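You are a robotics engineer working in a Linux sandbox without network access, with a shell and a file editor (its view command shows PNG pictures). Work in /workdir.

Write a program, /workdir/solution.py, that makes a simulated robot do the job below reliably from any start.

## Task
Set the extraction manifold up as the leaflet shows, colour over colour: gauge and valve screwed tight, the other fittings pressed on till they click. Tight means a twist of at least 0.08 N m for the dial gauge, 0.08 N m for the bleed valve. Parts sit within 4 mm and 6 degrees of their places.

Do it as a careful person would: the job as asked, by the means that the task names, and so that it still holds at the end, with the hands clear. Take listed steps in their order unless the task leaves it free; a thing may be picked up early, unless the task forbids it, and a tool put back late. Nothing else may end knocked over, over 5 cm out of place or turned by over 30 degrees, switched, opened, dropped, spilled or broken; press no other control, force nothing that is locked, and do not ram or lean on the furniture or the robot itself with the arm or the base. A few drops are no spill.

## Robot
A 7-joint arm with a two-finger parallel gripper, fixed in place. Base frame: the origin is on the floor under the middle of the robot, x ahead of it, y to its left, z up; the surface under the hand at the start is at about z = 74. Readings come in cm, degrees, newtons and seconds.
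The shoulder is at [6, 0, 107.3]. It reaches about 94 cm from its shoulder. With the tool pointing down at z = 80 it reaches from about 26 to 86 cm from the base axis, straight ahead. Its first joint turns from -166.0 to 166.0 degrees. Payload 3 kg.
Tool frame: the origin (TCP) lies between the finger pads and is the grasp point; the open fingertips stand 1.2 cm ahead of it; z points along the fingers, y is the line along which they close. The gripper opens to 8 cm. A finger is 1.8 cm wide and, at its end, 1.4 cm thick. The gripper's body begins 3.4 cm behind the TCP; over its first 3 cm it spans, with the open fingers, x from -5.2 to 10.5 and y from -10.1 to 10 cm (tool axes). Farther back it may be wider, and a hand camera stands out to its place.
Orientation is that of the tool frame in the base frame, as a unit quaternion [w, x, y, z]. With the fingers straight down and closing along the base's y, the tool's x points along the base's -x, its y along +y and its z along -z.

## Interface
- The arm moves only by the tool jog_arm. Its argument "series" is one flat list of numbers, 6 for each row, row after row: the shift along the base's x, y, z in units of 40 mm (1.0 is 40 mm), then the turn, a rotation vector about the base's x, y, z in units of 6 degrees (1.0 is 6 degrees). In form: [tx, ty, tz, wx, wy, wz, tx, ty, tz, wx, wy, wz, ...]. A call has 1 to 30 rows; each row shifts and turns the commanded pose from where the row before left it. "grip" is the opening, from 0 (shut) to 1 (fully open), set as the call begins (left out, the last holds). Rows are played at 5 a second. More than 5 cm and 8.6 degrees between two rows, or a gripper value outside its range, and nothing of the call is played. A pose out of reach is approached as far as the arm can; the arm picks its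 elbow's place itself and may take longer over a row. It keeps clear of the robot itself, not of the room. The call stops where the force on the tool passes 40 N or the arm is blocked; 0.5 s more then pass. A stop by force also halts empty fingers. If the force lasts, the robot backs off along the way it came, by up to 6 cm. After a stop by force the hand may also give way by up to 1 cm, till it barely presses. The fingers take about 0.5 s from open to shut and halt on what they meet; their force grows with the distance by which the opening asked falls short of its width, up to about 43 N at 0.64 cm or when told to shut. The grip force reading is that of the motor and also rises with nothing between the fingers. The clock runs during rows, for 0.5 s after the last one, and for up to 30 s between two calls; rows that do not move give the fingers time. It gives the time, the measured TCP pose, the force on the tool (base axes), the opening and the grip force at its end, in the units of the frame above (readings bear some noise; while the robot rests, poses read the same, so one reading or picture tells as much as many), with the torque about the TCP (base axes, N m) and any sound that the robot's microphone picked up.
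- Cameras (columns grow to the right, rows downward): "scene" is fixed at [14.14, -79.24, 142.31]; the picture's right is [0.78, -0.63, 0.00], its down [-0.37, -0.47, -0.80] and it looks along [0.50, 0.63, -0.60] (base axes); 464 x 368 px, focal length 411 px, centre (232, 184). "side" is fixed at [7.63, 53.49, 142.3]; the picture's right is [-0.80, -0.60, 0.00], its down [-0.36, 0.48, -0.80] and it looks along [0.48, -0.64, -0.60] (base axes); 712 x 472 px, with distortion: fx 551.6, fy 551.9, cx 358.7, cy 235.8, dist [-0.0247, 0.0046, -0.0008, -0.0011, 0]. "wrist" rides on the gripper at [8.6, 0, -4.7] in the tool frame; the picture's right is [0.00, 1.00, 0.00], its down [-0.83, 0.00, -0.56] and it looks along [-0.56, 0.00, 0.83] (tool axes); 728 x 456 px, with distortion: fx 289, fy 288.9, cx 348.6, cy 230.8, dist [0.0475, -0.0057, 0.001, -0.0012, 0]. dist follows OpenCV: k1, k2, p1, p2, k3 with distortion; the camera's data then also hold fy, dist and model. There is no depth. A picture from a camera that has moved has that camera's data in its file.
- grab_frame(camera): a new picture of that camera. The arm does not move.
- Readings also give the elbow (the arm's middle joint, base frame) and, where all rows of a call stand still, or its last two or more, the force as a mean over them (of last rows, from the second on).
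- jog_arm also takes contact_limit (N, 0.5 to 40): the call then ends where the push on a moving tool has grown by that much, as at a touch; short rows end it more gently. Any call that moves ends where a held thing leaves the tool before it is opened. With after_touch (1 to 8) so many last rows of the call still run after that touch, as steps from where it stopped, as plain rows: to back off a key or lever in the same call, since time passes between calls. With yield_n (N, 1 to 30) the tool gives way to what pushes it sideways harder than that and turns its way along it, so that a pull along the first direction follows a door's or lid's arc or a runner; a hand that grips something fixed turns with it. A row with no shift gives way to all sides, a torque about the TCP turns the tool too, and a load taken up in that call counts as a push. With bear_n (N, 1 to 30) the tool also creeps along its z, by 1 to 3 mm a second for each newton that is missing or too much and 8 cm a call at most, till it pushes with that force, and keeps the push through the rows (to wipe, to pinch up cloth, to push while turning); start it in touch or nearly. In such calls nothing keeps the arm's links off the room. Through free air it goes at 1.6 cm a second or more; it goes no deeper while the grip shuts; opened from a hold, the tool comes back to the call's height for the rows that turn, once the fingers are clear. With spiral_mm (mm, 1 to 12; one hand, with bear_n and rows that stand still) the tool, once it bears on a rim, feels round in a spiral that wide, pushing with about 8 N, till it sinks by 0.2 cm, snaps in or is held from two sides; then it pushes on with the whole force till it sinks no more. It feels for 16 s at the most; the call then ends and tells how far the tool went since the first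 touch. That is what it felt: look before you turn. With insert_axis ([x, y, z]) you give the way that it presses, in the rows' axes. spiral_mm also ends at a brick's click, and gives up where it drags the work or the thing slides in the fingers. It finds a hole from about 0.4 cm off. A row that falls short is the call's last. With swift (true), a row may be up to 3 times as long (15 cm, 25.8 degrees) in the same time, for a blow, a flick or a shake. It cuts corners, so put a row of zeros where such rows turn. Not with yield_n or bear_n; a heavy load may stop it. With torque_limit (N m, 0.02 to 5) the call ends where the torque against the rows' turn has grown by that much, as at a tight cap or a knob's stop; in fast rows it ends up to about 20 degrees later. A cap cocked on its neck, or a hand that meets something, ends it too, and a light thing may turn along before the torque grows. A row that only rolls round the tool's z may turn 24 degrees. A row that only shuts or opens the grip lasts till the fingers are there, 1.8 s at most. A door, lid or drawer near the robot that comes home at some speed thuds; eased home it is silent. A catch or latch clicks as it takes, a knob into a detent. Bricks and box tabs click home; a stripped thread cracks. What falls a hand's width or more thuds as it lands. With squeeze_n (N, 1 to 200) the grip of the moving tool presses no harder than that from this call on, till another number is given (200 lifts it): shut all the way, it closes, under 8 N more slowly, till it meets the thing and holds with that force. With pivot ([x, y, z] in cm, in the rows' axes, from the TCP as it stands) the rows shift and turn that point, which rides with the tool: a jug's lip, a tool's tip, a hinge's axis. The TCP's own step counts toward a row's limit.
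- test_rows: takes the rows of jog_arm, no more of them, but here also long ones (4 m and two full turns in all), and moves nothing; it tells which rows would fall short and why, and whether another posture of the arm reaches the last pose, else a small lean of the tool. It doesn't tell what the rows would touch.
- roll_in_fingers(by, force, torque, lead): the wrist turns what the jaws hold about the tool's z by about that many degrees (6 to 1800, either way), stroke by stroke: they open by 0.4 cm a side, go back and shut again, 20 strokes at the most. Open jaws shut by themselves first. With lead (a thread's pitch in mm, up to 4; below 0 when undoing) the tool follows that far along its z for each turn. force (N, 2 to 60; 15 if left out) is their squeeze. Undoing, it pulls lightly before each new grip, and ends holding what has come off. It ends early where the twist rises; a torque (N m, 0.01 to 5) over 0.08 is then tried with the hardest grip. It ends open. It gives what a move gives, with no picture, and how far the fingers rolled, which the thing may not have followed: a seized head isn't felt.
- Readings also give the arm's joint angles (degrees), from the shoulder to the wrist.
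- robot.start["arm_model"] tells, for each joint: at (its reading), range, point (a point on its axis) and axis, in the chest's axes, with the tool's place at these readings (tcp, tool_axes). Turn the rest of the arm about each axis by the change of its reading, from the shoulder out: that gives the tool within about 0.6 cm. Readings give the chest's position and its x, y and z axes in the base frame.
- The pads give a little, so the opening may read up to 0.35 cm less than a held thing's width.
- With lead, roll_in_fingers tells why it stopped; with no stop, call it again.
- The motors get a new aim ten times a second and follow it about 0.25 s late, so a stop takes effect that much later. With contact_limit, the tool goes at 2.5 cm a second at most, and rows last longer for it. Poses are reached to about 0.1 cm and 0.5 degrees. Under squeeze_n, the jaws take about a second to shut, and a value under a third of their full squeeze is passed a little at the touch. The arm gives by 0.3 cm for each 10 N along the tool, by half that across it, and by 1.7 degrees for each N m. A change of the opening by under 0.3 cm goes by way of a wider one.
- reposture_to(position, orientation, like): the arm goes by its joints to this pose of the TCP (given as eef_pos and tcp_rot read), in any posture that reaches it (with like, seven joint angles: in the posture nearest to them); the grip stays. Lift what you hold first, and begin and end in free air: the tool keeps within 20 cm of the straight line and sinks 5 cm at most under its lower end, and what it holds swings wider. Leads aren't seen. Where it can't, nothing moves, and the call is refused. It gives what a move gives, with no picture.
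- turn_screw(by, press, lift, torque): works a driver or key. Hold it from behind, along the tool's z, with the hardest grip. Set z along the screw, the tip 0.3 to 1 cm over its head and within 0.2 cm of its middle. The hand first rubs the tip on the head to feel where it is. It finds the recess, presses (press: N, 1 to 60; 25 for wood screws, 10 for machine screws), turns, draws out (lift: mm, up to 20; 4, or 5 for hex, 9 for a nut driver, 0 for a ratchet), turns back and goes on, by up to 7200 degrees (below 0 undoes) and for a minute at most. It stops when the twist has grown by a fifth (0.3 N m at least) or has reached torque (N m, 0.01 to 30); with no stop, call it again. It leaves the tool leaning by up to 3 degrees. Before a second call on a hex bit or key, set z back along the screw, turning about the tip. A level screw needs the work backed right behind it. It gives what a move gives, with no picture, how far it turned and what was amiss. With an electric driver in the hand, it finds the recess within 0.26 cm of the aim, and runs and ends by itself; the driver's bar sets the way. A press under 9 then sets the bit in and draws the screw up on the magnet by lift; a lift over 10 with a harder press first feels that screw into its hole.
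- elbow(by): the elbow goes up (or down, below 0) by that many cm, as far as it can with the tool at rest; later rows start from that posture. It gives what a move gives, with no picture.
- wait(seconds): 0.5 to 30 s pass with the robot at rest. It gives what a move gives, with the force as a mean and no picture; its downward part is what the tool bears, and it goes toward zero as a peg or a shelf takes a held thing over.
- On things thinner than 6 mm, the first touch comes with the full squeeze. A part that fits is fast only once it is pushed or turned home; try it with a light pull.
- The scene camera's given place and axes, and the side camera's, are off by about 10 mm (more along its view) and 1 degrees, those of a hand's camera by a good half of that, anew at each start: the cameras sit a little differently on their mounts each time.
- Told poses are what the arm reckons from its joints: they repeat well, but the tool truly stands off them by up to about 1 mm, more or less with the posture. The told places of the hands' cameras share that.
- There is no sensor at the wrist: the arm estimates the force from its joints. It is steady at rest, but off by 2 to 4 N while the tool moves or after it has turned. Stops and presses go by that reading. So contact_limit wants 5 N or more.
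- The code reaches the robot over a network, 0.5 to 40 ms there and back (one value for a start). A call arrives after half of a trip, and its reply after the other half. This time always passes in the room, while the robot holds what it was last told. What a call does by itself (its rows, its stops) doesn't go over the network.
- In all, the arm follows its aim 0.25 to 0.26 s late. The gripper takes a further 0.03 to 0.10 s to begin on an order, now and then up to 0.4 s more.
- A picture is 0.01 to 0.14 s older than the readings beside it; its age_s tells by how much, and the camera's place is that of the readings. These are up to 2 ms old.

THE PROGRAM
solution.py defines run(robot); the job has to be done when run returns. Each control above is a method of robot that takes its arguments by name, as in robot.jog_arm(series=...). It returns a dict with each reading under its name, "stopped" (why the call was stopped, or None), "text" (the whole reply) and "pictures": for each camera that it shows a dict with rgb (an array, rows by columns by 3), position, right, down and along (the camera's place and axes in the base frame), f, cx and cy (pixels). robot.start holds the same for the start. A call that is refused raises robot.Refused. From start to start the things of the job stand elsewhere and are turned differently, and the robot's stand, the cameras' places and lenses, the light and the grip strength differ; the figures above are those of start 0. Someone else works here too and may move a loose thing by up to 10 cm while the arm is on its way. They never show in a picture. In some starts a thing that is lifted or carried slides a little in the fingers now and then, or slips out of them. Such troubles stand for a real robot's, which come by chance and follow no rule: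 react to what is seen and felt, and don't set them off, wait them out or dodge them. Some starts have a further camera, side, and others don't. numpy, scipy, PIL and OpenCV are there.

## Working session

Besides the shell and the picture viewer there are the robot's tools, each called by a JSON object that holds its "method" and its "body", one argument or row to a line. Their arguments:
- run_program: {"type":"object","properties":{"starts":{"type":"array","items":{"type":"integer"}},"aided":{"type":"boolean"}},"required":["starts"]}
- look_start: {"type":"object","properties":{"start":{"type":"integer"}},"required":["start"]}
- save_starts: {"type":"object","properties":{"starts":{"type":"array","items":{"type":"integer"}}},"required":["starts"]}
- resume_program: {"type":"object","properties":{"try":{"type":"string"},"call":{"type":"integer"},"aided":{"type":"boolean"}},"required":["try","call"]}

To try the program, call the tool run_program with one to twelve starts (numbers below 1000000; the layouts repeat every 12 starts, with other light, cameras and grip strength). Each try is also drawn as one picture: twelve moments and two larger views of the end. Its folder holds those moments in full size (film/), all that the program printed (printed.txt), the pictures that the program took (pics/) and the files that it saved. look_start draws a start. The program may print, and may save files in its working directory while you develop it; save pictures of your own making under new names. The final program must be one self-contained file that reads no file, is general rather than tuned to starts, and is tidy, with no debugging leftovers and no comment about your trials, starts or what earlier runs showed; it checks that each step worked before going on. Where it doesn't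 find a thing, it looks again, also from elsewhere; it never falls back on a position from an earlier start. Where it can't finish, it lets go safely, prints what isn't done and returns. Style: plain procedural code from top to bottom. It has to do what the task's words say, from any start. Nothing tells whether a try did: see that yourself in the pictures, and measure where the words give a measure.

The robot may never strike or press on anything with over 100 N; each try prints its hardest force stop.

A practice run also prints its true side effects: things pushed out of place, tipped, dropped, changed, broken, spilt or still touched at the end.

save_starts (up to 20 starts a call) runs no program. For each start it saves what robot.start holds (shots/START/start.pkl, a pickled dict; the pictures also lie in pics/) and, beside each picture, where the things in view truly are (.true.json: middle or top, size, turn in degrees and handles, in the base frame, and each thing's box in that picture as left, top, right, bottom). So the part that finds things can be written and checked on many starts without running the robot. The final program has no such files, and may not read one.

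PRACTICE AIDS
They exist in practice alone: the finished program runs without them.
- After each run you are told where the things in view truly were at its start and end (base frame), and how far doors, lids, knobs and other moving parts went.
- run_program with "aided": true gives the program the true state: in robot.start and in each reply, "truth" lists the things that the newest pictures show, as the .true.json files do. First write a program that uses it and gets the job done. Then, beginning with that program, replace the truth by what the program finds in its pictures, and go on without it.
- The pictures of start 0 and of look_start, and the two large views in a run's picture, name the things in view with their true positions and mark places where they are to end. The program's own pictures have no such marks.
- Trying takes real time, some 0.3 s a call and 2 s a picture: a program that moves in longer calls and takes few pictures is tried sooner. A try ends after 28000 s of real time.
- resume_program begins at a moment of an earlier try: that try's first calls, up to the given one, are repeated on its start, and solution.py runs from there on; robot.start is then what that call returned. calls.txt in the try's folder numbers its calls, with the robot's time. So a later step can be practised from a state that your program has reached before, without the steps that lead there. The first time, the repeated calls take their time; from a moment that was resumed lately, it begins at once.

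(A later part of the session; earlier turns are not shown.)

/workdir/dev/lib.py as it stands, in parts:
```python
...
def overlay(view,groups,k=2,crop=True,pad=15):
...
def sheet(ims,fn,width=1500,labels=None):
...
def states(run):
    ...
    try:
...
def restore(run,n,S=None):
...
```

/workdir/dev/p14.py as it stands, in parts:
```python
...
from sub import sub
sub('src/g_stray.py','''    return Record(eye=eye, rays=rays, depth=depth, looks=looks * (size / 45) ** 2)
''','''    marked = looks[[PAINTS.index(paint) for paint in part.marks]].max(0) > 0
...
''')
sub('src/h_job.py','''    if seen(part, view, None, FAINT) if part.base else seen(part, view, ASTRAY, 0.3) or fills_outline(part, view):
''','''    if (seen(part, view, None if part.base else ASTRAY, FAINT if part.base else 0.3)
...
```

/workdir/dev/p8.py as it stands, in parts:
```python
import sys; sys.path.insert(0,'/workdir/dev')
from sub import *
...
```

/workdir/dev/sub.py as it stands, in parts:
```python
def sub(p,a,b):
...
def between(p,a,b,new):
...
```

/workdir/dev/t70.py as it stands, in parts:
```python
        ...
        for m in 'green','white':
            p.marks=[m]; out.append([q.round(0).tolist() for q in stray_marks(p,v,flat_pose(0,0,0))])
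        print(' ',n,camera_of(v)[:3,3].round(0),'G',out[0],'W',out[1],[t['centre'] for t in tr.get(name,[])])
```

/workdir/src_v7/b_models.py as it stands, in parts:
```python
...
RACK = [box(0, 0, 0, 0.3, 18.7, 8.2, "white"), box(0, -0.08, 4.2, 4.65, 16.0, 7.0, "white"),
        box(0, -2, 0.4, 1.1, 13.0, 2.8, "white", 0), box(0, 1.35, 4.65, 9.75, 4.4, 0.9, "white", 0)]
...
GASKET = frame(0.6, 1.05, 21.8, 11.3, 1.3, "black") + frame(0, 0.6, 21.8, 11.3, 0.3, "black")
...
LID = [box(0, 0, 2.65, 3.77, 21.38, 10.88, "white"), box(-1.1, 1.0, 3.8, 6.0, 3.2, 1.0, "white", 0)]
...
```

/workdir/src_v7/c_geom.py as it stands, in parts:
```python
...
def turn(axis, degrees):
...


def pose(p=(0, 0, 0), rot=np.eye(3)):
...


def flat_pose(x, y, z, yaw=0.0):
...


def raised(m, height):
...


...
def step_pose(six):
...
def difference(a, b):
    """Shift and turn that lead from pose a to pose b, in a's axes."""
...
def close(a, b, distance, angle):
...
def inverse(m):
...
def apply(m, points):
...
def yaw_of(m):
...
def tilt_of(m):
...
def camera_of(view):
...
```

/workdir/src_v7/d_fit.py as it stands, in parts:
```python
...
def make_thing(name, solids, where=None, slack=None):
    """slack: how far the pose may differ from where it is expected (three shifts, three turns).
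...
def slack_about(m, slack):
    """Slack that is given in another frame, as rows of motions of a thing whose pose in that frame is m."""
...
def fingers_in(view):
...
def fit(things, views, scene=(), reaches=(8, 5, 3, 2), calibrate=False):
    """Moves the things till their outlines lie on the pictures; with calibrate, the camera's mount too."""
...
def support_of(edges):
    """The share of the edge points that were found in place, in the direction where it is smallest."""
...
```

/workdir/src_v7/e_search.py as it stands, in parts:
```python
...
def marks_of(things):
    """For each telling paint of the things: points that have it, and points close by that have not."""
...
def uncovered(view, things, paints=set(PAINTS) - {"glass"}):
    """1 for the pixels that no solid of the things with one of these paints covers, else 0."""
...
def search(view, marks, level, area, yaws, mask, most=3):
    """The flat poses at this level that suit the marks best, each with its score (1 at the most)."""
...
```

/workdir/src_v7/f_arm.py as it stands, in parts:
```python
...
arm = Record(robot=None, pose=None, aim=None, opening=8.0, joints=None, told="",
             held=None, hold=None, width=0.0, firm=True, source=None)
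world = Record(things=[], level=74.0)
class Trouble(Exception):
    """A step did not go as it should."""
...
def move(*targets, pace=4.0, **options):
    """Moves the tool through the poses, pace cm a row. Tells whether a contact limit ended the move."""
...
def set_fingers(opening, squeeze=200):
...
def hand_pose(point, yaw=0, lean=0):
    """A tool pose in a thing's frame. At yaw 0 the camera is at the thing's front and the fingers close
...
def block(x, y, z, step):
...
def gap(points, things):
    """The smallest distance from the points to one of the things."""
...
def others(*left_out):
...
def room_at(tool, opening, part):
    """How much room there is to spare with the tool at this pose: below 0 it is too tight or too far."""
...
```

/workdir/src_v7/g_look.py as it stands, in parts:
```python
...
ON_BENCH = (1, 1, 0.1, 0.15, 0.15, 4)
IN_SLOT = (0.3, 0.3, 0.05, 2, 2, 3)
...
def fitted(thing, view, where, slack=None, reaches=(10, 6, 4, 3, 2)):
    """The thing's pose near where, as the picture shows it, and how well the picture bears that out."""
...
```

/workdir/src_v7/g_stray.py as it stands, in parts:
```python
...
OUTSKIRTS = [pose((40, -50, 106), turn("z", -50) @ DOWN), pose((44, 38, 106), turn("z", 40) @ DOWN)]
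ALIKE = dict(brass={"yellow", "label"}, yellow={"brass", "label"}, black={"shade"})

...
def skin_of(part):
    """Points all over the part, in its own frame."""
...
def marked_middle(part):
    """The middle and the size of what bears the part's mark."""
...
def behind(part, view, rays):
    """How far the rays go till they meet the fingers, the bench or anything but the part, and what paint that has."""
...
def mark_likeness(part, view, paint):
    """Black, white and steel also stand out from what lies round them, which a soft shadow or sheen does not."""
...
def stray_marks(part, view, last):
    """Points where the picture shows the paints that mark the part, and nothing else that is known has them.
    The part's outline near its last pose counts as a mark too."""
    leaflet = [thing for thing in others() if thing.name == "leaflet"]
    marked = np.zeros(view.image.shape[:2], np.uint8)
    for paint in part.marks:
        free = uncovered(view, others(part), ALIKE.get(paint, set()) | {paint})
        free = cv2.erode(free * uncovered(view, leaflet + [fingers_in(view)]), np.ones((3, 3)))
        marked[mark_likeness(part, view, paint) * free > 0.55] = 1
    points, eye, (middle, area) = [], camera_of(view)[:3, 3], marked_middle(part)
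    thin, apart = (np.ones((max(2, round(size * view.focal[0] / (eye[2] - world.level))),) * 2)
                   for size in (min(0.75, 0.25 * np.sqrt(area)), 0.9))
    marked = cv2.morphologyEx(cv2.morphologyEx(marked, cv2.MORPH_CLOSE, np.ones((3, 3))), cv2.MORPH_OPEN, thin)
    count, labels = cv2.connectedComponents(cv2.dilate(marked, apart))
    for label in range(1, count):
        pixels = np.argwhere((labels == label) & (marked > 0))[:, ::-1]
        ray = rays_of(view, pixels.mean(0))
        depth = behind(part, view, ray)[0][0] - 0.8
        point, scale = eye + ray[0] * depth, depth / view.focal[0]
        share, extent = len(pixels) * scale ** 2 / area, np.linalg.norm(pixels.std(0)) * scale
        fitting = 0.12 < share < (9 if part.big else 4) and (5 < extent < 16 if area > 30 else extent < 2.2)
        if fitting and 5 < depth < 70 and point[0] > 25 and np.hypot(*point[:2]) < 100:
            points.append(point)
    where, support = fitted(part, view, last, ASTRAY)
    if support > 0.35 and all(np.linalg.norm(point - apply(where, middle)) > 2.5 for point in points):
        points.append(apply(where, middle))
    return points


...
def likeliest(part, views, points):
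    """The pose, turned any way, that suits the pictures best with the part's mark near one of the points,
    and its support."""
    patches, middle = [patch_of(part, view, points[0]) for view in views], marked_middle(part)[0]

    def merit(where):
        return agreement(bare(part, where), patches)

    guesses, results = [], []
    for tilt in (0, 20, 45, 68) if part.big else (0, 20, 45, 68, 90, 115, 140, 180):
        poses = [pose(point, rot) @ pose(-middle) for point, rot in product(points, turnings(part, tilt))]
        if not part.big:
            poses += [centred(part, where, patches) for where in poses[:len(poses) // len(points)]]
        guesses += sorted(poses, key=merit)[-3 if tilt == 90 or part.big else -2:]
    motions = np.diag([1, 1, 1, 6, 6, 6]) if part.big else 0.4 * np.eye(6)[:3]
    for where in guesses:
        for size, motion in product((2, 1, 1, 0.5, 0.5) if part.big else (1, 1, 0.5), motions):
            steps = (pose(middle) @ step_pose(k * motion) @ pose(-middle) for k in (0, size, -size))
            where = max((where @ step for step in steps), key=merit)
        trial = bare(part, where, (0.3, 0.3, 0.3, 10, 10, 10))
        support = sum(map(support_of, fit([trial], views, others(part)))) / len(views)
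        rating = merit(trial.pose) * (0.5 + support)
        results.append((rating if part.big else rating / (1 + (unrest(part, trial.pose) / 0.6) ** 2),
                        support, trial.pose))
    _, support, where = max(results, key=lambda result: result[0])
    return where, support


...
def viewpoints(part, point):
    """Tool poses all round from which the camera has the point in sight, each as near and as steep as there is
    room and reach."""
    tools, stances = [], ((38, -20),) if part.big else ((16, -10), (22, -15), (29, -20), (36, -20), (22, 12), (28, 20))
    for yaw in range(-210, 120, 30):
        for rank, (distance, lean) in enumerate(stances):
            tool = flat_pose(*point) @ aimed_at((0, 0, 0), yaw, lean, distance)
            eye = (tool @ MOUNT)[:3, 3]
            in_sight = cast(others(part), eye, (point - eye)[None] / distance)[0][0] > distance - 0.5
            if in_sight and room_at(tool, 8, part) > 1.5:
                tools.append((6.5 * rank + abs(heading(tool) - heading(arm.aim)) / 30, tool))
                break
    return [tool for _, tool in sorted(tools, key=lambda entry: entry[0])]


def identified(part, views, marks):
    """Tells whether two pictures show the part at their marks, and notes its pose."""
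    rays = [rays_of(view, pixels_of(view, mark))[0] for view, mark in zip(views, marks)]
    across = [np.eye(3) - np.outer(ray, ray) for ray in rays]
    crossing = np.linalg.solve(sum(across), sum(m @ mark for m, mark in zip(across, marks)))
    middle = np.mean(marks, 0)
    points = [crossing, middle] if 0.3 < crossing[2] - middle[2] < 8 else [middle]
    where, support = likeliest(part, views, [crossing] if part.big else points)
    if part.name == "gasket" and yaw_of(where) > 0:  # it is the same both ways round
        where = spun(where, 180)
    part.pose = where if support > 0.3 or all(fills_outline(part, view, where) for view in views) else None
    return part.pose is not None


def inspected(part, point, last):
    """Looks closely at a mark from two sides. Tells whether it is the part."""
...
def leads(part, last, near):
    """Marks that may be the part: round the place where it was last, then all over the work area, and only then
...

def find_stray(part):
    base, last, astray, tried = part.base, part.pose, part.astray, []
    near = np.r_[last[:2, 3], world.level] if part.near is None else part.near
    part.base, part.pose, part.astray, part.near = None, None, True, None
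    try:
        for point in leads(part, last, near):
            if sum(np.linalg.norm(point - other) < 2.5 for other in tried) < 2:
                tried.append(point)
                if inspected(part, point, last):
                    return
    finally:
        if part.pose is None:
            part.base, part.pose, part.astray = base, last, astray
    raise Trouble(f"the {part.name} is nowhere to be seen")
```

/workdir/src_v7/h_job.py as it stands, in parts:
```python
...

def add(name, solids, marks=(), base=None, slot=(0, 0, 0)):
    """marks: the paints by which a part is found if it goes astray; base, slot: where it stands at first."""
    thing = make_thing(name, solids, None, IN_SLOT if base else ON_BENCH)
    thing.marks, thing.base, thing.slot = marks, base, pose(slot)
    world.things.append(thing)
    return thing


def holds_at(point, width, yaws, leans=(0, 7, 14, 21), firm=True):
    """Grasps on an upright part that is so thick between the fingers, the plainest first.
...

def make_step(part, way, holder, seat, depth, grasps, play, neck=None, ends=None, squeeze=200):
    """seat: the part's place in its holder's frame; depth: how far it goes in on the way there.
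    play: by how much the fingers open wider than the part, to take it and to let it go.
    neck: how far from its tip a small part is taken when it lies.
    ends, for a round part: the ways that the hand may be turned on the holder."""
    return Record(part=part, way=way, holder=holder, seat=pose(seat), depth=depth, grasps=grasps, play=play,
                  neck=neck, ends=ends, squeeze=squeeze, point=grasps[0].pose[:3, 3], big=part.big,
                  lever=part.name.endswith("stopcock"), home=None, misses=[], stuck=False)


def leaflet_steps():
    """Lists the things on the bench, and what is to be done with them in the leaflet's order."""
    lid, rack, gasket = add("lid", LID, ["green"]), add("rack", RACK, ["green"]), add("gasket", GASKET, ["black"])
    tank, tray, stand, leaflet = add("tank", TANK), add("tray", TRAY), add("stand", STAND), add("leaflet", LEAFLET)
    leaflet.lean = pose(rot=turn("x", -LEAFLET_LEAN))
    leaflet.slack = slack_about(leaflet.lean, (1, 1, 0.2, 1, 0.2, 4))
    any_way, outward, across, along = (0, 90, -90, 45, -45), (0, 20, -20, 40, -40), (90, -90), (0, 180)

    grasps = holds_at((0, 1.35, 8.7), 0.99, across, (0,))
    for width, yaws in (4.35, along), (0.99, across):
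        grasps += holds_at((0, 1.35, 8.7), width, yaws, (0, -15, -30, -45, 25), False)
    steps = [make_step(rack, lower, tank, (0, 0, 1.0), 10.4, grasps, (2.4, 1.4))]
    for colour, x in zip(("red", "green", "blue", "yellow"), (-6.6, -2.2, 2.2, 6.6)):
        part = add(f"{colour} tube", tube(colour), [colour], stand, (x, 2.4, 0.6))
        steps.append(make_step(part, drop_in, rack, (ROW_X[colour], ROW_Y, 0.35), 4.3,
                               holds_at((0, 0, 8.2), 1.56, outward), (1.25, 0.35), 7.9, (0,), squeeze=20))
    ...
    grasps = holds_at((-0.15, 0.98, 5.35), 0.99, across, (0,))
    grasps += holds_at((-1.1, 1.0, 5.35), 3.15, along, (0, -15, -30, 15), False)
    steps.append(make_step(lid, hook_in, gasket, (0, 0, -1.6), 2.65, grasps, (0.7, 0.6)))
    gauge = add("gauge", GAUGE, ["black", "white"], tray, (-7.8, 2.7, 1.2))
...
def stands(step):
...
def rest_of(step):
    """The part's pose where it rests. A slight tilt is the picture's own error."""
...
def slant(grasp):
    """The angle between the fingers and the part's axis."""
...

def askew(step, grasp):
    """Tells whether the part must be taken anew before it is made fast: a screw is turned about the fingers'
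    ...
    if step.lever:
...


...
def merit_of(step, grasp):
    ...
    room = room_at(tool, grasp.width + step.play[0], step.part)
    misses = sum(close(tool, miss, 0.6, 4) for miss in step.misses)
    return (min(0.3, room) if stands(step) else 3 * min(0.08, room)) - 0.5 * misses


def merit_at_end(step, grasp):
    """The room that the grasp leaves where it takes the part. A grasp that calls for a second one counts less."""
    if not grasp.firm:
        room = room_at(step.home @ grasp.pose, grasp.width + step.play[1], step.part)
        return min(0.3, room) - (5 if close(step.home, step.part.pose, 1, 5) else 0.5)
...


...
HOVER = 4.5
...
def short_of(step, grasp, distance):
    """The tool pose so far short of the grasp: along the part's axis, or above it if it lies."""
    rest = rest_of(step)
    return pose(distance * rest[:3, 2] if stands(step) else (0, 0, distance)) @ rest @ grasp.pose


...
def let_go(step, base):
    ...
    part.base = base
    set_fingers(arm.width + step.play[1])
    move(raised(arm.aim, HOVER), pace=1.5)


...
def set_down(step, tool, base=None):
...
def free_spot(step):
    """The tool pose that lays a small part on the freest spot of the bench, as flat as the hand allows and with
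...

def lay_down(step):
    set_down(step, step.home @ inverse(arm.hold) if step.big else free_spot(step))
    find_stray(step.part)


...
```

View /workdir/o.png

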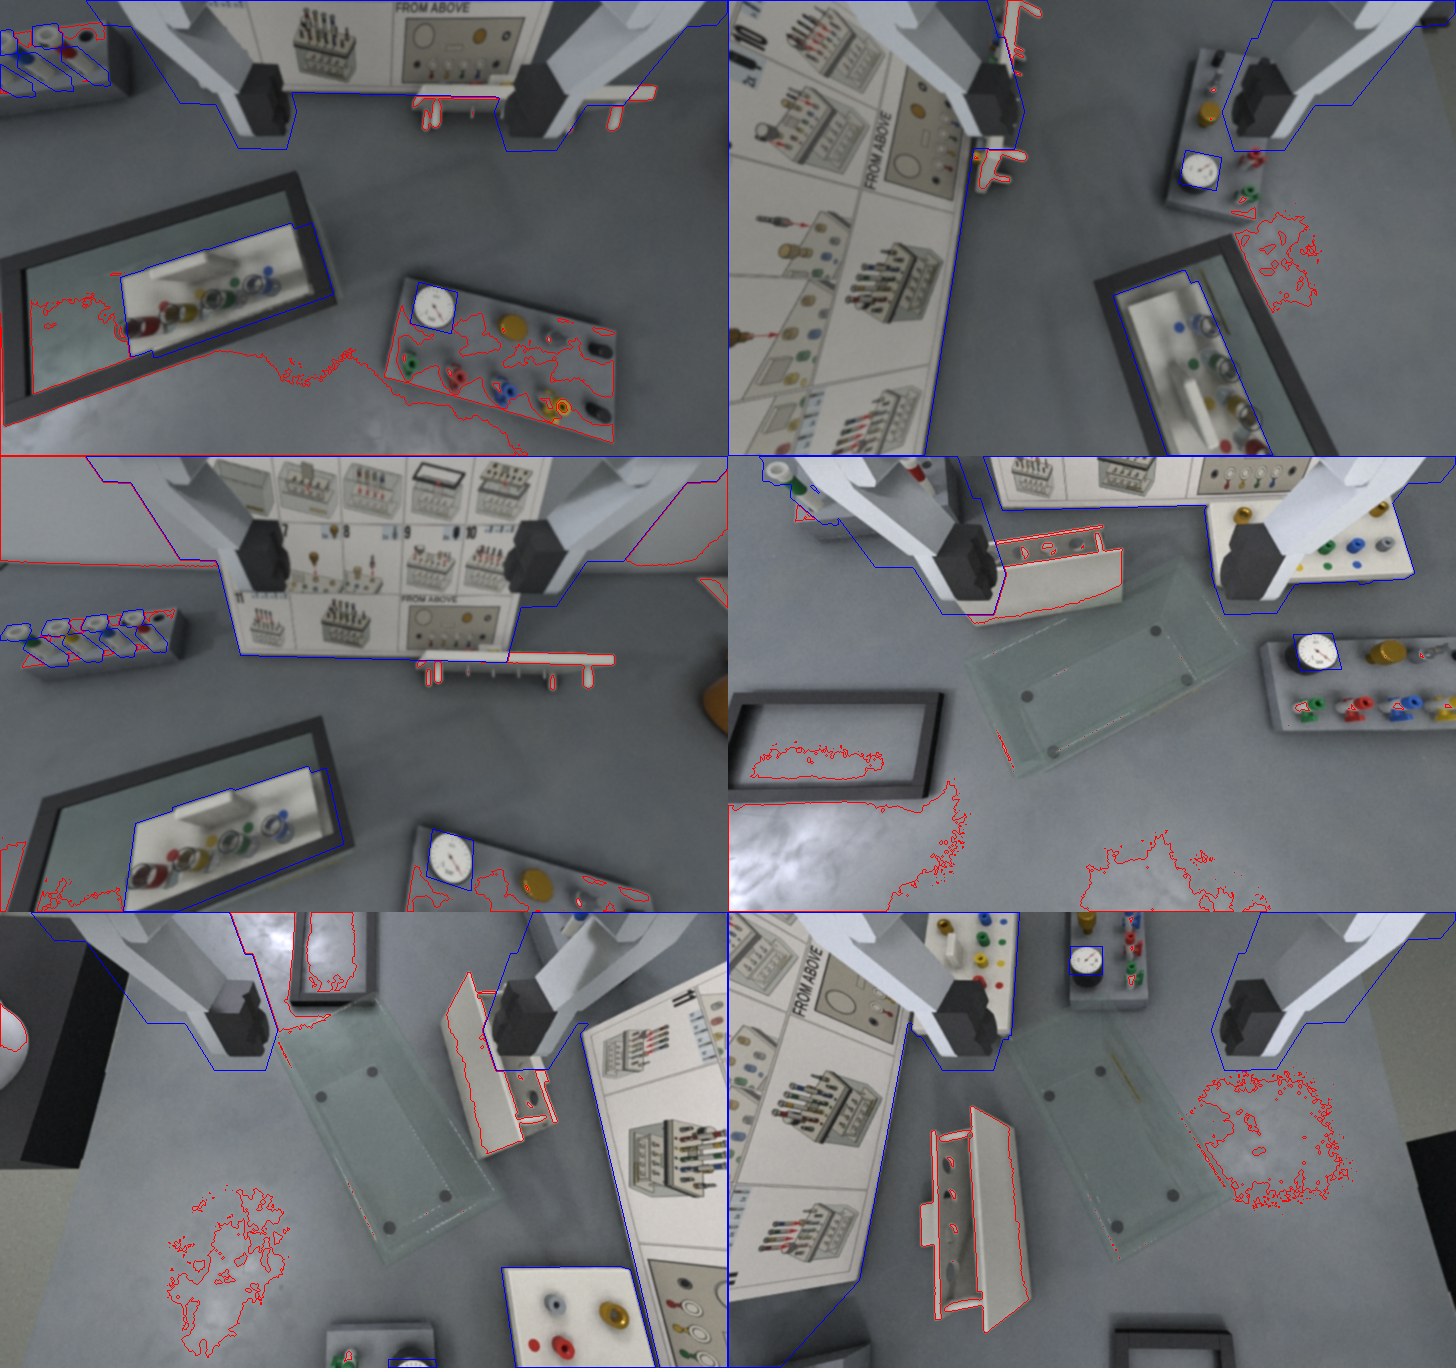

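```bash
cd /workdir && cat > dev/p16.py <<'E'
import sys; sys.path.insert(0,'/workdir/dev')
from sub import *
g='src/g_stray.py'; h='src/h_job.py'
sub(g,'''        marked[mark_likeness(part, view, paint) * free > 0.55] = 1
''','''        marked[mark_likeness(part, view, paint) * free > 0.55] = 1
    if part.marks == ["white"]:  # the bench's sheen is as bright, but it has no sharp edges
        grey = np.where(cv2.erode(uncovered(view, others(part)), np.ones((7, 7))), view.image.mean(2), 255)
        marked[view.image.mean(2) < 1.5 * cv2.erode(grey, np.ones((21, 21)))] = 0
''')
sub(g,'depth = behind(part, view, ray)[0][0] - 0.8','depth = behind(part, view, ray)[0][0] - (max(0.8, middle[2]) if part.big else 0.8)')
sub(g,'''        fitting = 0.12 < share < (9 if part.big else 4) and (5 < extent < 16 if area > 30 else extent < 2.2)
''','''        least_share, least_extent = (0.05, 3) if part.marks == ["white"] else (0.12, 5)
        fitting = least_extent < extent < 16 if area > 30 else extent < 2.2
        fitting &= least_share < share < (9 if part.big else 4)
''')
sub(g,'''    for tilt in (0, 20, 45, 68) if part.big else (0, 20, 45, 68, 90, 115, 140, 180):
''','''    for tilt in TILTS.get(part.name, (0, 20, 45, 68, 90, 115, 140, 180)):
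''')
sub(g,'''ALIKE = dict(''','''TILTS = dict(rack=(0, 20, 45, 68, 99, 135), gasket=(0, 20, 45, 68), lid=(0, 20, 45, 65, 90))
ALIKE = dict(''')
sub(g,'''    tools, stances = [], ((38, -20),) if part.big else ((16, -10), (22, -15), (29, -20), (36, -20), (22, 12), (28, 20))
''','''    tools, stances = [], ((16, -10), (22, -15), (29, -20), (36, -20), (22, 12), (28, 20))
    if part.big:
        stances = (38, -20), (36, -5), (34, 12)
''')
between(g,'def find_stray(part):',None,'''def found_by(part, marks, last, near):
    part.marks, tried = marks, []
    for point in leads(part, last, near):
        if sum(np.linalg.norm(point - other) < 2.5 for other in tried) < 2:
            tried.append(point)
            if inspected(part, point, last):
                return True
    return False


def find_stray(part):
    base, last, astray = part.base, part.pose, part.astray
    near = np.r_[last[:2, 3], world.level] if part.near is None else part.near
    part.base, part.pose, part.astray, part.near = None, None, True, None
    try:
        if not any(found_by(part, marks, last, near) for marks in part.signs):
            raise Trouble(f"the {part.name} is nowhere to be seen")
    finally:
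        if part.pose is None:
            part.base, part.pose, part.astray = base, last, astray or part.big


''')
sub(h,'''def add(name, solids, marks=(), base=None, slot=(0, 0, 0)):
    """marks: the paints by which a part is found if it goes astray; base, slot: where it stands at first."""
    thing = make_thing(name, solids, None, IN_SLOT if base else ON_BENCH)
    thing.marks, thing.base, thing.slot = marks, base, pose(slot)
''','''def add(name, solids, marks=(), base=None, slot=(0, 0, 0), body=None):
    """marks: the paints by which a part is found if it goes astray; body: the one to look for if they are hidden.
    base, slot: where it stands at first."""
    thing = make_thing(name, solids, None, IN_SLOT if base else ON_BENCH)
    thing.marks, thing.signs = marks, [marks, [body]] if body else [marks]
    thing.base, thing.slot = base, pose(slot)
''')
sub(h,'''def make_step(part''','''def edge_holds(x, y, z, width):
    """Grasps across the four edges of a plate, for a big part that has fallen on its side."""
    edges = [flat_pose(0, 0, z, way) @ pose((0, -out, 0), turn("x", 90))
             for way, out in ((0, y), (180, y), (90, x), (270, x))]
    return [Record(pose=edge @ hand_pose((0, 0, 0), yaw), width=width, firm=False)
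            for edge in edges for yaw in (90, -90)]


def make_step(part''')
sub(h,'''    lid, rack, gasket = add("lid", LID, ["green"]), add("rack", RACK, ["green"]), add("gasket", GASKET, ["black"])
''','''    lid, rack = add("lid", LID, ["green"], body="white"), add("rack", RACK, ["green"], body="white")
    gasket = add("gasket", GASKET, ["black"])
''')
sub(h,'''    steps = [make_step(rack''','''    grasps += holds_at((0, 1.35, 8.7), 4.35, along, (-70,), False) + holds_at((0, 1.35, 8.7), 4.35, (0,), (-90,), False)
    grasps += edge_holds(7.5, 3.1, 2.3, 4.65)
    steps = [make_step(rack''')
sub(h,'''(0, -15, -30, 15), False)
''','''(0, -15, -30, 15), False) + edge_holds(9.7, 4.4, 3.2, 2.4)
''')
sub(h,'''def askew(step, grasp):''','''def sidelong(step, grasp):
    """Tells whether the grasp is one for a big part that lies on its side."""
    return step.big and slant(grasp) > 50


def askew(step, grasp):''')
sub(h,'''    misses = sum(close(tool, miss, 0.6, 4) for miss in step.misses)
''','''    misses = sum(close(tool, miss, 0.6, 4) for miss in step.misses)
    if sidelong(step, grasp.pose):
        room = min(room, (52 - slant(tool)) / 10)
''')
sub(h,'''    if not grasp.firm:
        room = room_at(step.home''','''    if sidelong(step, grasp.pose):
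        return 0
    if not grasp.firm:
        room = room_at(step.home''')
sub(h,'''    """The tool pose so far short of the grasp: along the part's axis, or above it if it lies."""
    rest = rest_of(step)
    return pose(distance * rest[:3, 2] if stands(step) else (0, 0, distance)) @ rest @ grasp.pose
''','''    """The tool pose so far short of the grasp: along the part's axis, or above a small part that lies,
    or along the fingers for a big one."""
    rest = rest_of(step)
    if sidelong(step, grasp.pose):
        return rest @ grasp.pose @ pose((0, 0, -distance))
    return pose(distance * rest[:3, 2] if stands(step) else (0, 0, distance)) @ rest @ grasp.pose
''')
sub(h,'''    set_fingers(arm.width + step.play[1])
    move(raised(arm.aim, HOVER), pace=1.5)
''','''    set_fingers(arm.width + step.play[1])
    move(arm.aim @ pose((0, 0, -HOVER)) if sidelong(step, inverse(arm.hold)) else raised(arm.aim, HOVER), pace=1.5)
''')
sub(h,'''def lay_down(step):
    set_down(step, step.home @ inverse(arm.hold) if step.big else free_spot(step))
''','''def righting_spot(step):
    """The tool pose that sets a big part on one edge at a free spot, so nearly upright that it tips onto its feet."""
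    grasp, (length, width) = inverse(arm.hold), step.part.solids[:, 5:7].max(0)
    axis = np.cross((0, 0, 1), grasp[:3, 2])
    tilted = step_pose(np.r_[0, 0, 0, (slant(grasp) - 47) * axis / np.linalg.norm(axis)])
    tilted = raised(tilted, -apply(tilted, skin_of(step.part))[:, 2].min())
    footprint = block((-length, length), (-width, width), (1, 1), 2)

    def merit(place):
        tool = place @ tilted @ grasp
        outward = tool[:2, 2] @ tool[:2, 3] / np.hypot(*tool[:2, 3])
        room = room_at(tool, arm.width + step.play[1], step.part) if outward > 0 else -20
        return 5 * min(0.3, room) + min(5, gap(apply(place, footprint), others(step.part))) + 3 * outward

    spots = block((44, 72), (-40, 24), (world.level,) * 2, 4)
    return max((flat_pose(*spot, yaw) for spot in spots for yaw in range(0, 360, 30)), key=merit) @ tilted @ grasp


def lay_down(step):
    grasp = inverse(arm.hold)
    set_down(step, righting_spot(step) if sidelong(step, grasp) else step.home @ grasp if step.big else free_spot(step))
''')
sub(h,'''    set_down(step, righting''','''    set_down(step, righting''')
E
python3 dev/p16.py && sed -i 's/p.marks=\[m\]/p.marks=[m]/' dev/t70.py && python3 dev/t70.py | cut -c1-170; awk 'length>120' src/*.py
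```

```text
054_start2008
  167 [ 56. -25. 108.] G [] W [] []
  171 [ 63. -33. 108.] G [[79.0, -43.0, 78.0]] W [[78.0, -38.0, 77.0]] []
  173 [ 65. -17. 108.] G [] W [] []
  175 [ 37. -23. 110.] G [] W [] []
  177 [ 53. -23. 111.] G [] W [[81.0, -51.0, 76.0]] []
  179 [ 39.  -6. 118.] G [] W [] []
  181 [ 25. -33. 110.] G [] W [] []
  185 [ 31.   6. 110.] G [] W [] []
  187 [ 51.  12. 111.] G [] W [[53.0, 46.0, 76.0], [94.0, -2.0, 76.0]] []
  189 [ 35. -43. 112.] G [] W [[86.0, -48.0, 76.0]] []
  191 [ 37.  33. 112.] G [] W [[68.0, 70.0, 76.0]] []
027_start18
  37 [ 49. -11. 108.] G [] W [[66.0, -0.0, 76.0], [73.0, -7.0, 76.0]] [[71.7, -2.8, 77.3]]
  39 [ 57. -19. 108.] G [] W [[71.0, -8.0, 76.0]] [[71.7, -2.8, 77.3]]
  41 [ 57.  -3. 108.] G [] W [[71.0, -2.0, 76.0]] [[71.7, -2.8, 77.3]]
  43 [ 40.  -6. 117.] G [] W [[56.0, 46.0, 75.0], [70.0, -3.0, 76.0]] [[71.7, -2.8, 77.3]]
  45 [ 37. -24. 110.] G [] W [[72.0, 7.0, 75.0]] [[71.7, -2.8, 77.3]]
  47 [ 32.   6. 109.] G [] W [[45.0, 46.0, 75.0], [73.0, -1.0, 75.0]] [[71.7, -2.8, 77.3]]
  49 [ 53. -24. 110.] G [] W [[66.0, 1.0, 76.0], [71.0, -1.0, 76.0], [75.0, -1.0, 76.0]] [[71.7, -2.8, 77.3]]
  51 [ 25. -34. 109.] G [] W [] [[71.7, -2.8, 77.3]]
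  53 [ 52.  12. 110.] G [] W [[55.0, 47.0, 76.0], [69.0, -5.0, 76.0], [69.0, 59.0, 75.0]] [[71.7, -2.8, 77.3]]
  55 [ 56. -21. 104.] G [] W [[72.0, -2.0, 76.0]] [[71.7, -2.8, 77.3]]
  57 [69.  8. 95.] G [] W [] [[71.7, -2.8, 77.3]]
  59 [ 52.  12. 110.] G [] W [[54.0, 47.0, 76.0], [69.0, -5.0, 76.0]] [[71.7, -2.8, 77.3]]
027_start21
  39 [ 49.  -7. 107.] G [] W [[70.0, -6.0, 76.0]] [[70.8, -3.0, 77.3]]
  41 [ 57. -16. 107.] G [] W [[69.0, -2.0, 76.0]] [[70.8, -3.0, 77.3]]
  43 [ 58.   2. 107.] G [] W [[69.0, -3.0, 76.0], [91.0, -6.0, 75.0]] [[70.8, -3.0, 77.3]]
  45 [ 39.  -5. 117.] G [] W [[69.0, -1.0, 76.0]] [[70.8, -3.0, 77.3]]
  47 [ 31.   7. 109.] G [] W [[73.0, -3.0, 75.0]] [[70.8, -3.0, 77.3]]
  49 [ 37. -23. 110.] G [] W [[70.0, 6.0, 75.0], [74.0, -1.0, 75.0]] [[70.8, -3.0, 77.3]]
  51 [ 53. -23. 110.] G [] W [[68.0, 0.0, 76.0], [74.0, -2.0, 76.0]] [[70.8, -3.0, 77.3]]
  53 [ 51.  13. 110.] G [] W [[54.0, 46.0, 76.0], [70.0, -4.0, 76.0], [90.0, -6.0, 75.0]] [[70.8, -3.0, 77.3]]
  55 [ 25. -33. 109.] G [] W [[69.0, 2.0, 75.0]] [[70.8, -3.0, 77.3]]
  57 [ 49. -19. 104.] G [] W [[70.0, 1.0, 76.0], [74.0, -3.0, 75.0]] [[70.8, -3.0, 77.3]]
  59 [71.  1. 94.] G [[87.0, 14.0, 77.0]] W [] [[70.8, -3.0, 77.3]]
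027_start16
  86 [ 48. -10. 106.] G [] W [[63.0, -27.0, 76.0]] [[62.0, -20.2, 84.7]]
  88 [ 57. -18. 106.] G [[61.0, -24.0, 78.0]] W [[70.0, -10.0, 77.0]] [[62.0, -20.2, 84.7]]
  90 [ 62. -34. 111.] G [[60.0, -20.0, 79.0], [57.0, -19.0, 80.0]] W [] [[62.0, -20.2, 84.7]]
  92 [ 52. -25. 111.] G [[62.0, -21.0, 78.0]] W [] [[62.0, -20.2, 84.7]]
  94 [ 57.  -1. 106.] G [] W [[62.0, -35.0, 76.0]] [[62.0, -20.2, 84.7]]
  96 [ 40.  -6. 116.] G [] W [[68.0, -25.0, 76.0]] [[62.0, -20.2, 84.7]]
  98 [ 38. -24. 109.] G [[68.0, -22.0, 77.0]] W [[65.0, -21.0, 76.0]] [[62.0, -20.2, 84.7]]
  100 [ 60. -22. 110.] G [[57.0, -22.0, 78.0], [60.0, -22.0, 78.0]] W [[71.0, -9.0, 77.0]] [[62.0, -20.2, 84.7]]
  102 [ 70. -31. 110.] G [[58.0, -20.0, 79.0], [54.0, -19.0, 77.0]] W [] [[62.0, -20.2, 84.7]]
  105 [ 62. -30.  85.] G [[59.0, -25.0, 85.0], [61.0, -24.0, 85.0]] W [] [[62.0, -20.2, 84.7]]
  111 [ 67. -20.  98.] G [[57.0, -24.0, 78.0]] W [[44.0, 13.0, 75.0], [73.0, -1.0, 76.0], [27.0, -9.0, 75.0]] [[62.0, -20.2, 84.7]]
  117 [ 60. -23.  98.] G [[56.0, -22.0, 78.0], [59.0, -23.0, 78.0]] W [[47.0, 15.0, 75.0], [72.0, 8.0, 76.0], [84.0, -5.0, 83.0]] [[61.2, -20.9, 84.4]]
  119 [ 64. -11. 102.] G [] W [[69.0, -22.0, 77.0], [66.0, -27.0, 77.0]] [[61.2, -20.9, 84.4]]
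  121 [ 53. -19. 104.] G [[62.0, -24.0, 78.0]] W [[65.0, -20.0, 77.0]] [[61.2, -20.9, 84.4]]
  123 [ 54. -26. 109.] G [[59.0, -21.0, 78.0], [61.0, -22.0, 78.0]] W [[56.0, -22.0, 77.0], [72.0, -5.0, 76.0]] [[61.2, -20.9, 84.4]]
```

```bash
cd /workdir && cat > dev/p17.py <<'E'
import sys; sys.path.insert(0,'/workdir/dev')
from sub import *
g='src/g_stray.py'; h='src/h_job.py'
between(g,'''    if part.marks == ["white"]:  # the bench''','''    marked = cv2.morphologyEx(''','''    least_share, least_extent, gaps = 0.12, 5, 0.9
    if part.marks == ["white"]:  # the bench's sheen is as bright, so only what lies along sharp edges counts
        grey = np.where(cv2.erode(uncovered(view, others(part)), np.ones((7, 7))), view.image.mean(2), 255)
        marked[view.image.mean(2) < 1.5 * cv2.erode(grey, np.ones((21, 21)))] = 0
        least_share, least_extent, gaps = 0.05, 3, 7
    points, eye, (middle, area) = [], camera_of(view)[:3, 3], marked_middle(part)
    thin, apart = (np.ones((max(2, round(size * view.focal[0] / (eye[2] - world.level))),) * 2)
                   for size in (min(0.75, 0.25 * np.sqrt(area), 5 * least_share + 0.15), gaps))
''')
sub(g,'''        least_share, least_extent = (0.05, 3) if part.marks == ["white"] else (0.12, 5)
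''','')
sub(g,'''    least_share, least_extent, gaps = 0.12, 5, 0.9
''','''    points, eye, (middle, area) = [], camera_of(view)[:3, 3], marked_middle(part)
    least_share, least_extent, sizes = 0.12, 5, (min(0.75, 0.25 * np.sqrt(area)), 0.9)
''')
between(g,'''        least_share, least_extent, gaps = 0.05''','''    marked = cv2.morphologyEx(''','''        least_share, least_extent, sizes = 0.05, 3, (0.4, 7)
    thin, apart = (np.ones((max(2, round(size * view.focal[0] / (eye[2] - world.level))),) * 2) for size in sizes)
''')
E
python3 dev/p17.py && python3 dev/t70.py | cut -c1-170 | head -36
cat > dev/t72.py <<'E'
import sys,time; sys.path.insert(0,'dev')
from lib import *
import lib
cases=(('054_start2008','lid',171,173,[77.3,-39.5,78.9]),('054_start2008','lid',171,177,[77.3,-39.5,78.9]),('027_start18','rack',39,41,[71.7,-2.8,77.3]),('027_start18','rack',37,41,[71.7,-2.8,77.3]),('027_start21','rack',41,43,[70.8,-3,77.3]),('027_start21','rack',39,41,[70.8,-3,77.3]))
for run,name,a,b,true in cases[int(sys.argv[1])::2]:
    S=states(run); v0,_,_=restore(run,a,S); v1,T,tr=restore(run,b,S); p=T[name]; p.pose=None; p.astray=True; p.marks=['white']; views=[v0,v1]
    marks=[min(stray_marks(p,v,flat_pose(0,0,0)),key=lambda m:np.linalg.norm(m-true),default=None) for v in views]
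    if any(m is None for m in marks): print(run,a,b,'no mark'); continue
    res={}; _l=likeliest
    def lk(*a): res['r']=_l(*a); res['p']=a[2]; return res['r']
    t0=time.process_time(); lib.likeliest=lk; ok=identified(p,views,marks); lib.likeliest=_l
    w,s=res['r']; c=apply(w,(0,0,p.solids[:,4].max()/2))
    print(run,a,b,ok,res['p'][0].round(0),f'sup {s:.2f} tilt {tilt_of(w):.0f} yaw {yaw_of(w):.0f}',c.round(1),true,f'cpu {time.process_time()-t0:.0f}',flush=True)
E
(python3 dev/t72.py 0 & python3 dev/t72.py 1; wait)
```

```text
054_start2008
  167 [ 56. -25. 108.] G [] W [[79.0, -55.0, 76.0], [78.0, -32.0, 77.0]] []
  171 [ 63. -33. 108.] G [[79.0, -43.0, 78.0]] W [[78.0, -38.0, 77.0]] []
  173 [ 65. -17. 108.] G [] W [[78.0, -52.0, 76.0]] []
  175 [ 37. -23. 110.] G [] W [] []
  177 [ 53. -23. 111.] G [] W [[80.0, -51.0, 76.0]] []
  179 [ 39.  -6. 118.] G [] W [] []
  181 [ 25. -33. 110.] G [] W [] []
  185 [ 31.   6. 110.] G [] W [] []
  187 [ 51.  12. 111.] G [] W [[53.0, 46.0, 76.0], [73.0, 60.0, 76.0]] []
  189 [ 35. -43. 112.] G [] W [[85.0, -48.0, 76.0]] []
  191 [ 37.  33. 112.] G [] W [] []
027_start18
  37 [ 49. -11. 108.] G [] W [[47.0, 19.0, 76.0], [71.0, -4.0, 76.0]] [[71.7, -2.8, 77.3]]
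  39 [ 57. -19. 108.] G [] W [[71.0, -4.0, 76.0], [45.0, 7.0, 76.0]] [[71.7, -2.8, 77.3]]
  41 [ 57.  -3. 108.] G [] W [[71.0, -2.0, 76.0]] [[71.7, -2.8, 77.3]]
  43 [ 40.  -6. 117.] G [] W [[70.0, -3.0, 76.0]] [[71.7, -2.8, 77.3]]
  45 [ 37. -24. 110.] G [] W [[73.0, 3.0, 75.0]] [[71.7, -2.8, 77.3]]
  47 [ 32.   6. 109.] G [] W [[80.0, 3.0, 75.0]] [[71.7, -2.8, 77.3]]
  49 [ 53. -24. 110.] G [] W [[70.0, -0.0, 76.0]] [[71.7, -2.8, 77.3]]
  51 [ 25. -34. 109.] G [] W [[69.0, 6.0, 75.0]] [[71.7, -2.8, 77.3]]
  53 [ 52.  12. 110.] G [] W [[76.0, -1.0, 76.0]] [[71.7, -2.8, 77.3]]
  55 [ 56. -21. 104.] G [] W [[73.0, -3.0, 76.0], [46.0, 21.0, 76.0]] [[71.7, -2.8, 77.3]]
  57 [69.  8. 95.] G [] W [[26.0, 50.0, 75.0]] [[71.7, -2.8, 77.3]]
  59 [ 52.  12. 110.] G [] W [[74.0, -3.0, 76.0]] [[71.7, -2.8, 77.3]]
027_start21
  39 [ 49.  -7. 107.] G [] W [[70.0, -3.0, 76.0]] [[70.8, -3.0, 77.3]]
  41 [ 57. -16. 107.] G [] W [[69.0, -2.0, 76.0], [48.0, 15.0, 75.0]] [[70.8, -3.0, 77.3]]
  43 [ 58.   2. 107.] G [] W [[77.0, -4.0, 76.0]] [[70.8, -3.0, 77.3]]
  45 [ 39.  -5. 117.] G [] W [[70.0, -2.0, 76.0]] [[70.8, -3.0, 77.3]]
  47 [ 31.   7. 109.] G [] W [[42.0, 46.0, 75.0], [79.0, -0.0, 75.0]] [[70.8, -3.0, 77.3]]
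  49 [ 37. -23. 110.] G [] W [[72.0, 2.0, 75.0]] [[70.8, -3.0, 77.3]]
  51 [ 53. -23. 110.] G [] W [[68.0, -1.0, 76.0]] [[70.8, -3.0, 77.3]]
  53 [ 51.  13. 110.] G [] W [[76.0, -2.0, 76.0]] [[70.8, -3.0, 77.3]]
  55 [ 25. -33. 109.] G [] W [] [[70.8, -3.0, 77.3]]
  57 [ 49. -19. 104.] G [] W [[71.0, -1.0, 76.0]] [[70.8, -3.0, 77.3]]
054_start2008 171 173 False [ 71. -36.  91.] sup 0.05 tilt 66 yaw -99 [ 78.  -38.3  91. ] [77.3, -39.5, 78.9] cpu 85
054_start2008 171 177 False [ 68. -36.  94.] sup 0.01 tilt 71 yaw -81 [ 74.  -36.2  93.7] [77.3, -39.5, 78.9] cpu 86
027_start18 39 41 False [73. -2. 71.] sup 0.10 tilt 52 yaw 128 [70.5 -4.5 76.7] [71.7, -2.8, 77.3] cpu 45
027_start18 37 41 False [73. -3. 72.] sup 0.20 tilt 163 yaw 110 [69.7 -1.6 73.8] [71.7, -2.8, 77.3] cpu 44
027_start21 39 41 True [68. -3. 79.] sup 0.95 tilt 99 yaw -106 [70.8 -3.3 77.4] [70.8, -3, 77.3] cpu 43
027_start21 41 43 False [70. -4. 82.] sup 0.16 tilt 17 yaw 70 [68.  -2.1 80. ] [70.8, -3, 77.3] cpu 43
```

```bash
cd /workdir && python3 - <<'E'
import sys; sys.path.insert(0,'/workdir/dev')
from sub import *
sub('src/g_stray.py','likeliest(part, views, [crossing] if part.big else points)','likeliest(part, views, [middle] if part.marks == ["white"] else [crossing] if part.big else points)')
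E
(python3 dev/t72.py 0 & python3 dev/t72.py 1; wait)
```

```text
054_start2008 171 173 False [ 78. -45.  76.] sup 0.17 tilt 74 yaw -87 [ 79.2 -44.9  72.5] [77.3, -39.5, 78.9] cpu 74
054_start2008 171 177 False [ 79. -44.  76.] sup 0.05 tilt 24 yaw 91 [ 83.6 -46.9  70.8] [77.3, -39.5, 78.9] cpu 77
027_start18 39 41 True [71. -3. 76.] sup 0.94 tilt 99 yaw -80 [71.7 -2.8 77.3] [71.7, -2.8, 77.3] cpu 41
027_start18 37 41 True [71. -3. 76.] sup 0.92 tilt 99 yaw -79 [71.7 -2.8 77.3] [71.7, -2.8, 77.3] cpu 41
027_start21 41 43 False [73. -3. 76.] sup 0.12 tilt 65 yaw 45 [69.5 -1.2 75.7] [70.8, -3, 77.3] cpu 42
027_start21 39 41 True [70. -3. 76.] sup 0.95 tilt 99 yaw -106 [70.8 -3.3 77.4] [70.8, -3, 77.3] cpu 41
```

```bash
cd /workdir && cat > dev/t73.py <<'E'
import sys,time; sys.path.insert(0,'dev')
from lib import *
import lib
RESTING = dict(lid=(("x", 63), ("x", -63)), rack=(("x", 99), ("x", -99), ("y", 139), ("y", -139), ("x", 131)))
def on_its_side(part, view):
    camera, found = camera_of(view), []
    ahead = camera[:2, 3] + 15 * camera[:2, 2] / max(np.linalg.norm(camera[:2, 2]), 0.3)
    area = np.maximum(ahead - 36, (24, -60)), np.minimum(ahead + 36, (100, 45))
    mask = uncovered(view, [fingers_in(view)] + others(part), {"white","vague"})
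    facing=round(np.degrees(np.arctan2(camera[1,2],camera[0,2])))-90
    for (axis, angle), spin in product(RESTING[part.name], (0, 90, 180, 270)):
        lean = pose(rot=turn("z", spin) @ turn(axis, angle))
        lean = raised(lean, -apply(lean, skin_of(part))[:, 2].min())
        marks = [m for m in marks_of([make_thing(part.name, part.solids, lean)]) if m[0] == "white"]
        found += [(score, where @ lean) for score,where in search(view, marks, world.level, area, range(facing-45, facing+45, 3), mask)]
    found.sort(key=lambda f:-f[0])
    return [(s,*fitted(part,view,w,slack_about(pose(rot=w[:3,:3]),(1,1,0.15,1.5,1.5,4)))) for s,w in found[:24]]
cases=[('054_start2008','lid',n,[77.3,-39.5,78.9]) for n in (167,171,173,177,179)]+[('027_start18','rack',n,[71.7,-2.8,77.3]) for n in (37,39,41,43)]+[('027_start21','rack',n,[70.8,-3,77.3]) for n in (39,41,43,51)]
for run,name,a,true in cases[int(sys.argv[1])::2]:
    v,T,tr=restore(run,a); p=T[name]; p.pose=None; p.astray=True
    t0=time.process_time(); r=on_its_side(p,v)
    out=[]
    for i in sorted(range(len(r)),key=lambda i:-r[i][2])[:4]:
        s,w,sup=r[i]; out.append(f"#{i} {s:.2f}/{sup:.2f} t{tilt_of(w):.0f} y{yaw_of(w):.0f} e{np.linalg.norm(apply(w,(0,0,p.solids[:,4].max()/2))-true):.1f}")
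    print(run,a,' | '.join(out),f'cpu {time.process_time()-t0:.0f}',flush=True)
E
(python3 dev/t73.py 0 & python3 dev/t73.py 1; wait) | sort
```

```text
027_start18 37 #0 0.44/0.90 t99 y-79 e0.1 | #3 0.36/0.89 t100 y101 e0.2 | #1 0.39/0.40 t132 y101 e1.0 | #22 0.29/0.28 t139 y6 e6.5 cpu 9
027_start18 39 #18 0.28/0.97 t99 y-79 e0.1 | #3 0.35/0.97 t99 y-79 e0.1 | #2 0.38/0.90 t100 y101 e0.1 | #12 0.29/0.59 t131 y180 e31.2 cpu 9
027_start18 41 #5 0.27/0.94 t99 y-79 e0.0 | #0 0.31/0.88 t100 y101 e0.1 | #19 0.24/0.14 t131 y-79 e7.8 | #1 0.31/0.13 t131 y101 e0.8 cpu 9
027_start18 43 #0 0.64/1.00 t99 y-79 e0.1 | #2 0.52/1.00 t99 y101 e0.1 | #1 0.54/0.40 t132 y100 e0.9 | #22 0.34/0.40 t131 y-79 e6.6 cpu 8
027_start21 39 #0 0.40/0.94 t99 y-106 e0.3 | #4 0.34/0.93 t100 y74 e0.3 | #1 0.37/0.62 t132 y74 e1.0 | #8 0.32/0.32 t100 y-104 e4.9 cpu 9
027_start21 41 #14 0.24/0.97 t99 y-106 e0.2 | #1 0.31/0.96 t99 y-106 e0.2 | #7 0.27/0.61 t99 y74 e0.3 | #0 0.34/0.61 t99 y74 e0.3 cpu 9
027_start21 43 #12 0.30/0.99 t99 y-106 e0.3 | #4 0.33/0.87 t100 y74 e0.3 | #22 0.28/0.65 t139 y-168 e18.9 | #8 0.32/0.55 t140 y-5 e13.7 cpu 9
027_start21 51 #4 0.35/0.93 t99 y-106 e0.3 | #0 0.48/0.93 t99 y-106 e0.3 | #13 0.31/0.92 t99 y-106 e0.2 | #1 0.43/0.84 t98 y74 e0.4 cpu 9
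054_start2008 167 #15 0.15/0.11 t63 y150 e20.1 | #14 0.15/0.03 t63 y-117 e13.6 | #12 0.15/0.02 t63 y142 e18.0 | #16 0.14/0.01 t63 y157 e52.7 cpu 4
054_start2008 171 #5 0.27/0.43 t62 y89 e0.3 | #2 0.36/0.28 t61 y-91 e3.2 | #4 0.32/0.21 t60 y87 e7.3 | #3 0.32/0.20 t63 y89 e3.6 cpu 5
054_start2008 173 #1 0.22/0.38 t62 y-92 e1.1 | #0 0.26/0.28 t63 y-92 e3.7 | #13 0.16/0.19 t63 y-144 e8.7 | #4 0.21/0.16 t64 y95 e2.0 cpu 5
054_start2008 177 #4 0.24/0.34 t63 y-92 e4.9 | #2 0.28/0.34 t63 y-91 e9.1 | #1 0.30/0.33 t63 y88 e8.8 | #3 0.28/0.30 t63 y89 e6.7 cpu 5
054_start2008 179 #7 0.17/0.42 t63 y-92 e0.5 | #1 0.20/0.38 t62 y89 e0.5 | #8 0.17/0.24 t63 y89 e3.5 | #2 0.19/0.20 t63 y89 e1.9 cpu 5
```

```bash
cd /workdir && cat > dev/t74.py <<'E'
import sys,time; sys.path.insert(0,'dev')
from lib import *
ims=[]; S=states('054_start2008')
for n in 167,171,173,177,179,189:
    v,T,tr=restore('054_start2008',n,S); p=T['lid']; p.pose=None; p.astray=True
    for yaw,a in ((89,63),(-91,-63)):
        w=pose([77.3,-39.5,78.9],turn('z',yaw)@turn('x',-a if yaw<0 and a>0 else a))@pose((0,0,-3))
        if w[0,2]<0: w=pose([77.3,-39.5,78.9],turn('z',yaw)@turn('x',-a))@pose((0,0,-3))
        for allfit in 0,1:
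            s=np.array(LID,float)
            if allfit: s[:,8]=1
            t=make_thing('lid',s,w,(0.5,0.5,0.5,2,2,2)); g=fit([t],[v],others(p),(10,6,4,3,2))
            print(n,yaw,allfit,round(support_of(g[0]),2),len(g[0].points),difference(w,t.pose).round(1))
            if allfit and yaw<0: ims.append(overlay(v,g,3))
sheet(ims,'o.png')
E
python3 dev/t74.py
```

```text
167 89 0 0.51 36 [ 0.  -0.2  0.1 -2.2 -0.3  0.1]
167 89 1 0.46 66 [ 0.  -0.   0.2 -2.4 -0.2  0.1]
167 -91 0 0.6 32 [0.  0.2 0.2 2.2 0.3 0.1]
167 -91 1 0.59 54 [-0.   0.   0.2  1.7  0.6  0.3]
171 89 0 0.39 74 [ 0.  -0.  -0.1 -0.7 -0.3  0.2]
171 89 1 0.5 102 [ 0.  -0.1  0.  -2.4 -0.3 -0.5]
171 -91 0 0.56 76 [-0.   0.   0.1  2.9  0.2  0.3]
171 -91 1 0.55 102 [-0.  -0.   0.1  2.9  0.2 -0.2]
173 89 0 0.66 49 [ 0.   0.1  0.1 -2.6 -0.4 -0.4]
173 89 1 0.62 92 [-0.  -0.   0.1 -2.8 -0.3 -0.4]
173 -91 0 0.89 51 [ 0.   0.1  0.1  2.6  0.5 -0.3]
173 -91 1 0.71 97 [ 0.   0.1  0.1  2.7  0.4 -0.4]
177 89 0 0.53 55 [-0.1 -0.2  0.1 -2.2 -0.3 -0.1]
177 89 1 0.58 95 [-0.1 -0.1  0.2 -2.8 -0.2 -0.3]
177 -91 0 0.59 36 [ 0.1  0.2  0.2  2.1  0.4 -0.1]
177 -91 1 0.71 72 [ 0.   0.   0.1  2.5  0.2 -0.2]
179 89 0 0.44 42 [-0.  -0.2  0.1 -2.4 -0.1  0.3]
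179 89 1 0.6 77 [-0.  -0.1  0.2 -2.8 -0.7  0. ]
179 -91 0 0.52 46 [0.  0.1 0.1 2.3 0.1 0.3]
179 -91 1 0.65 77 [0.  0.1 0.2 3.  0.7 0. ]
189 89 0 0.26 53 [ 0.9 -0.2 -0.  -0.4  0.4  0.9]
189 89 1 0.39 79 [ 0.1 -0.2  0.2 -2.5 -0.8  0.1]
189 -91 0 0.26 53 [-0.9  0.2 -0.   0.4 -0.4  0.9]
189 -91 1 0.39 79 [-0.1  0.2  0.2  2.5  0.8  0.1]
```

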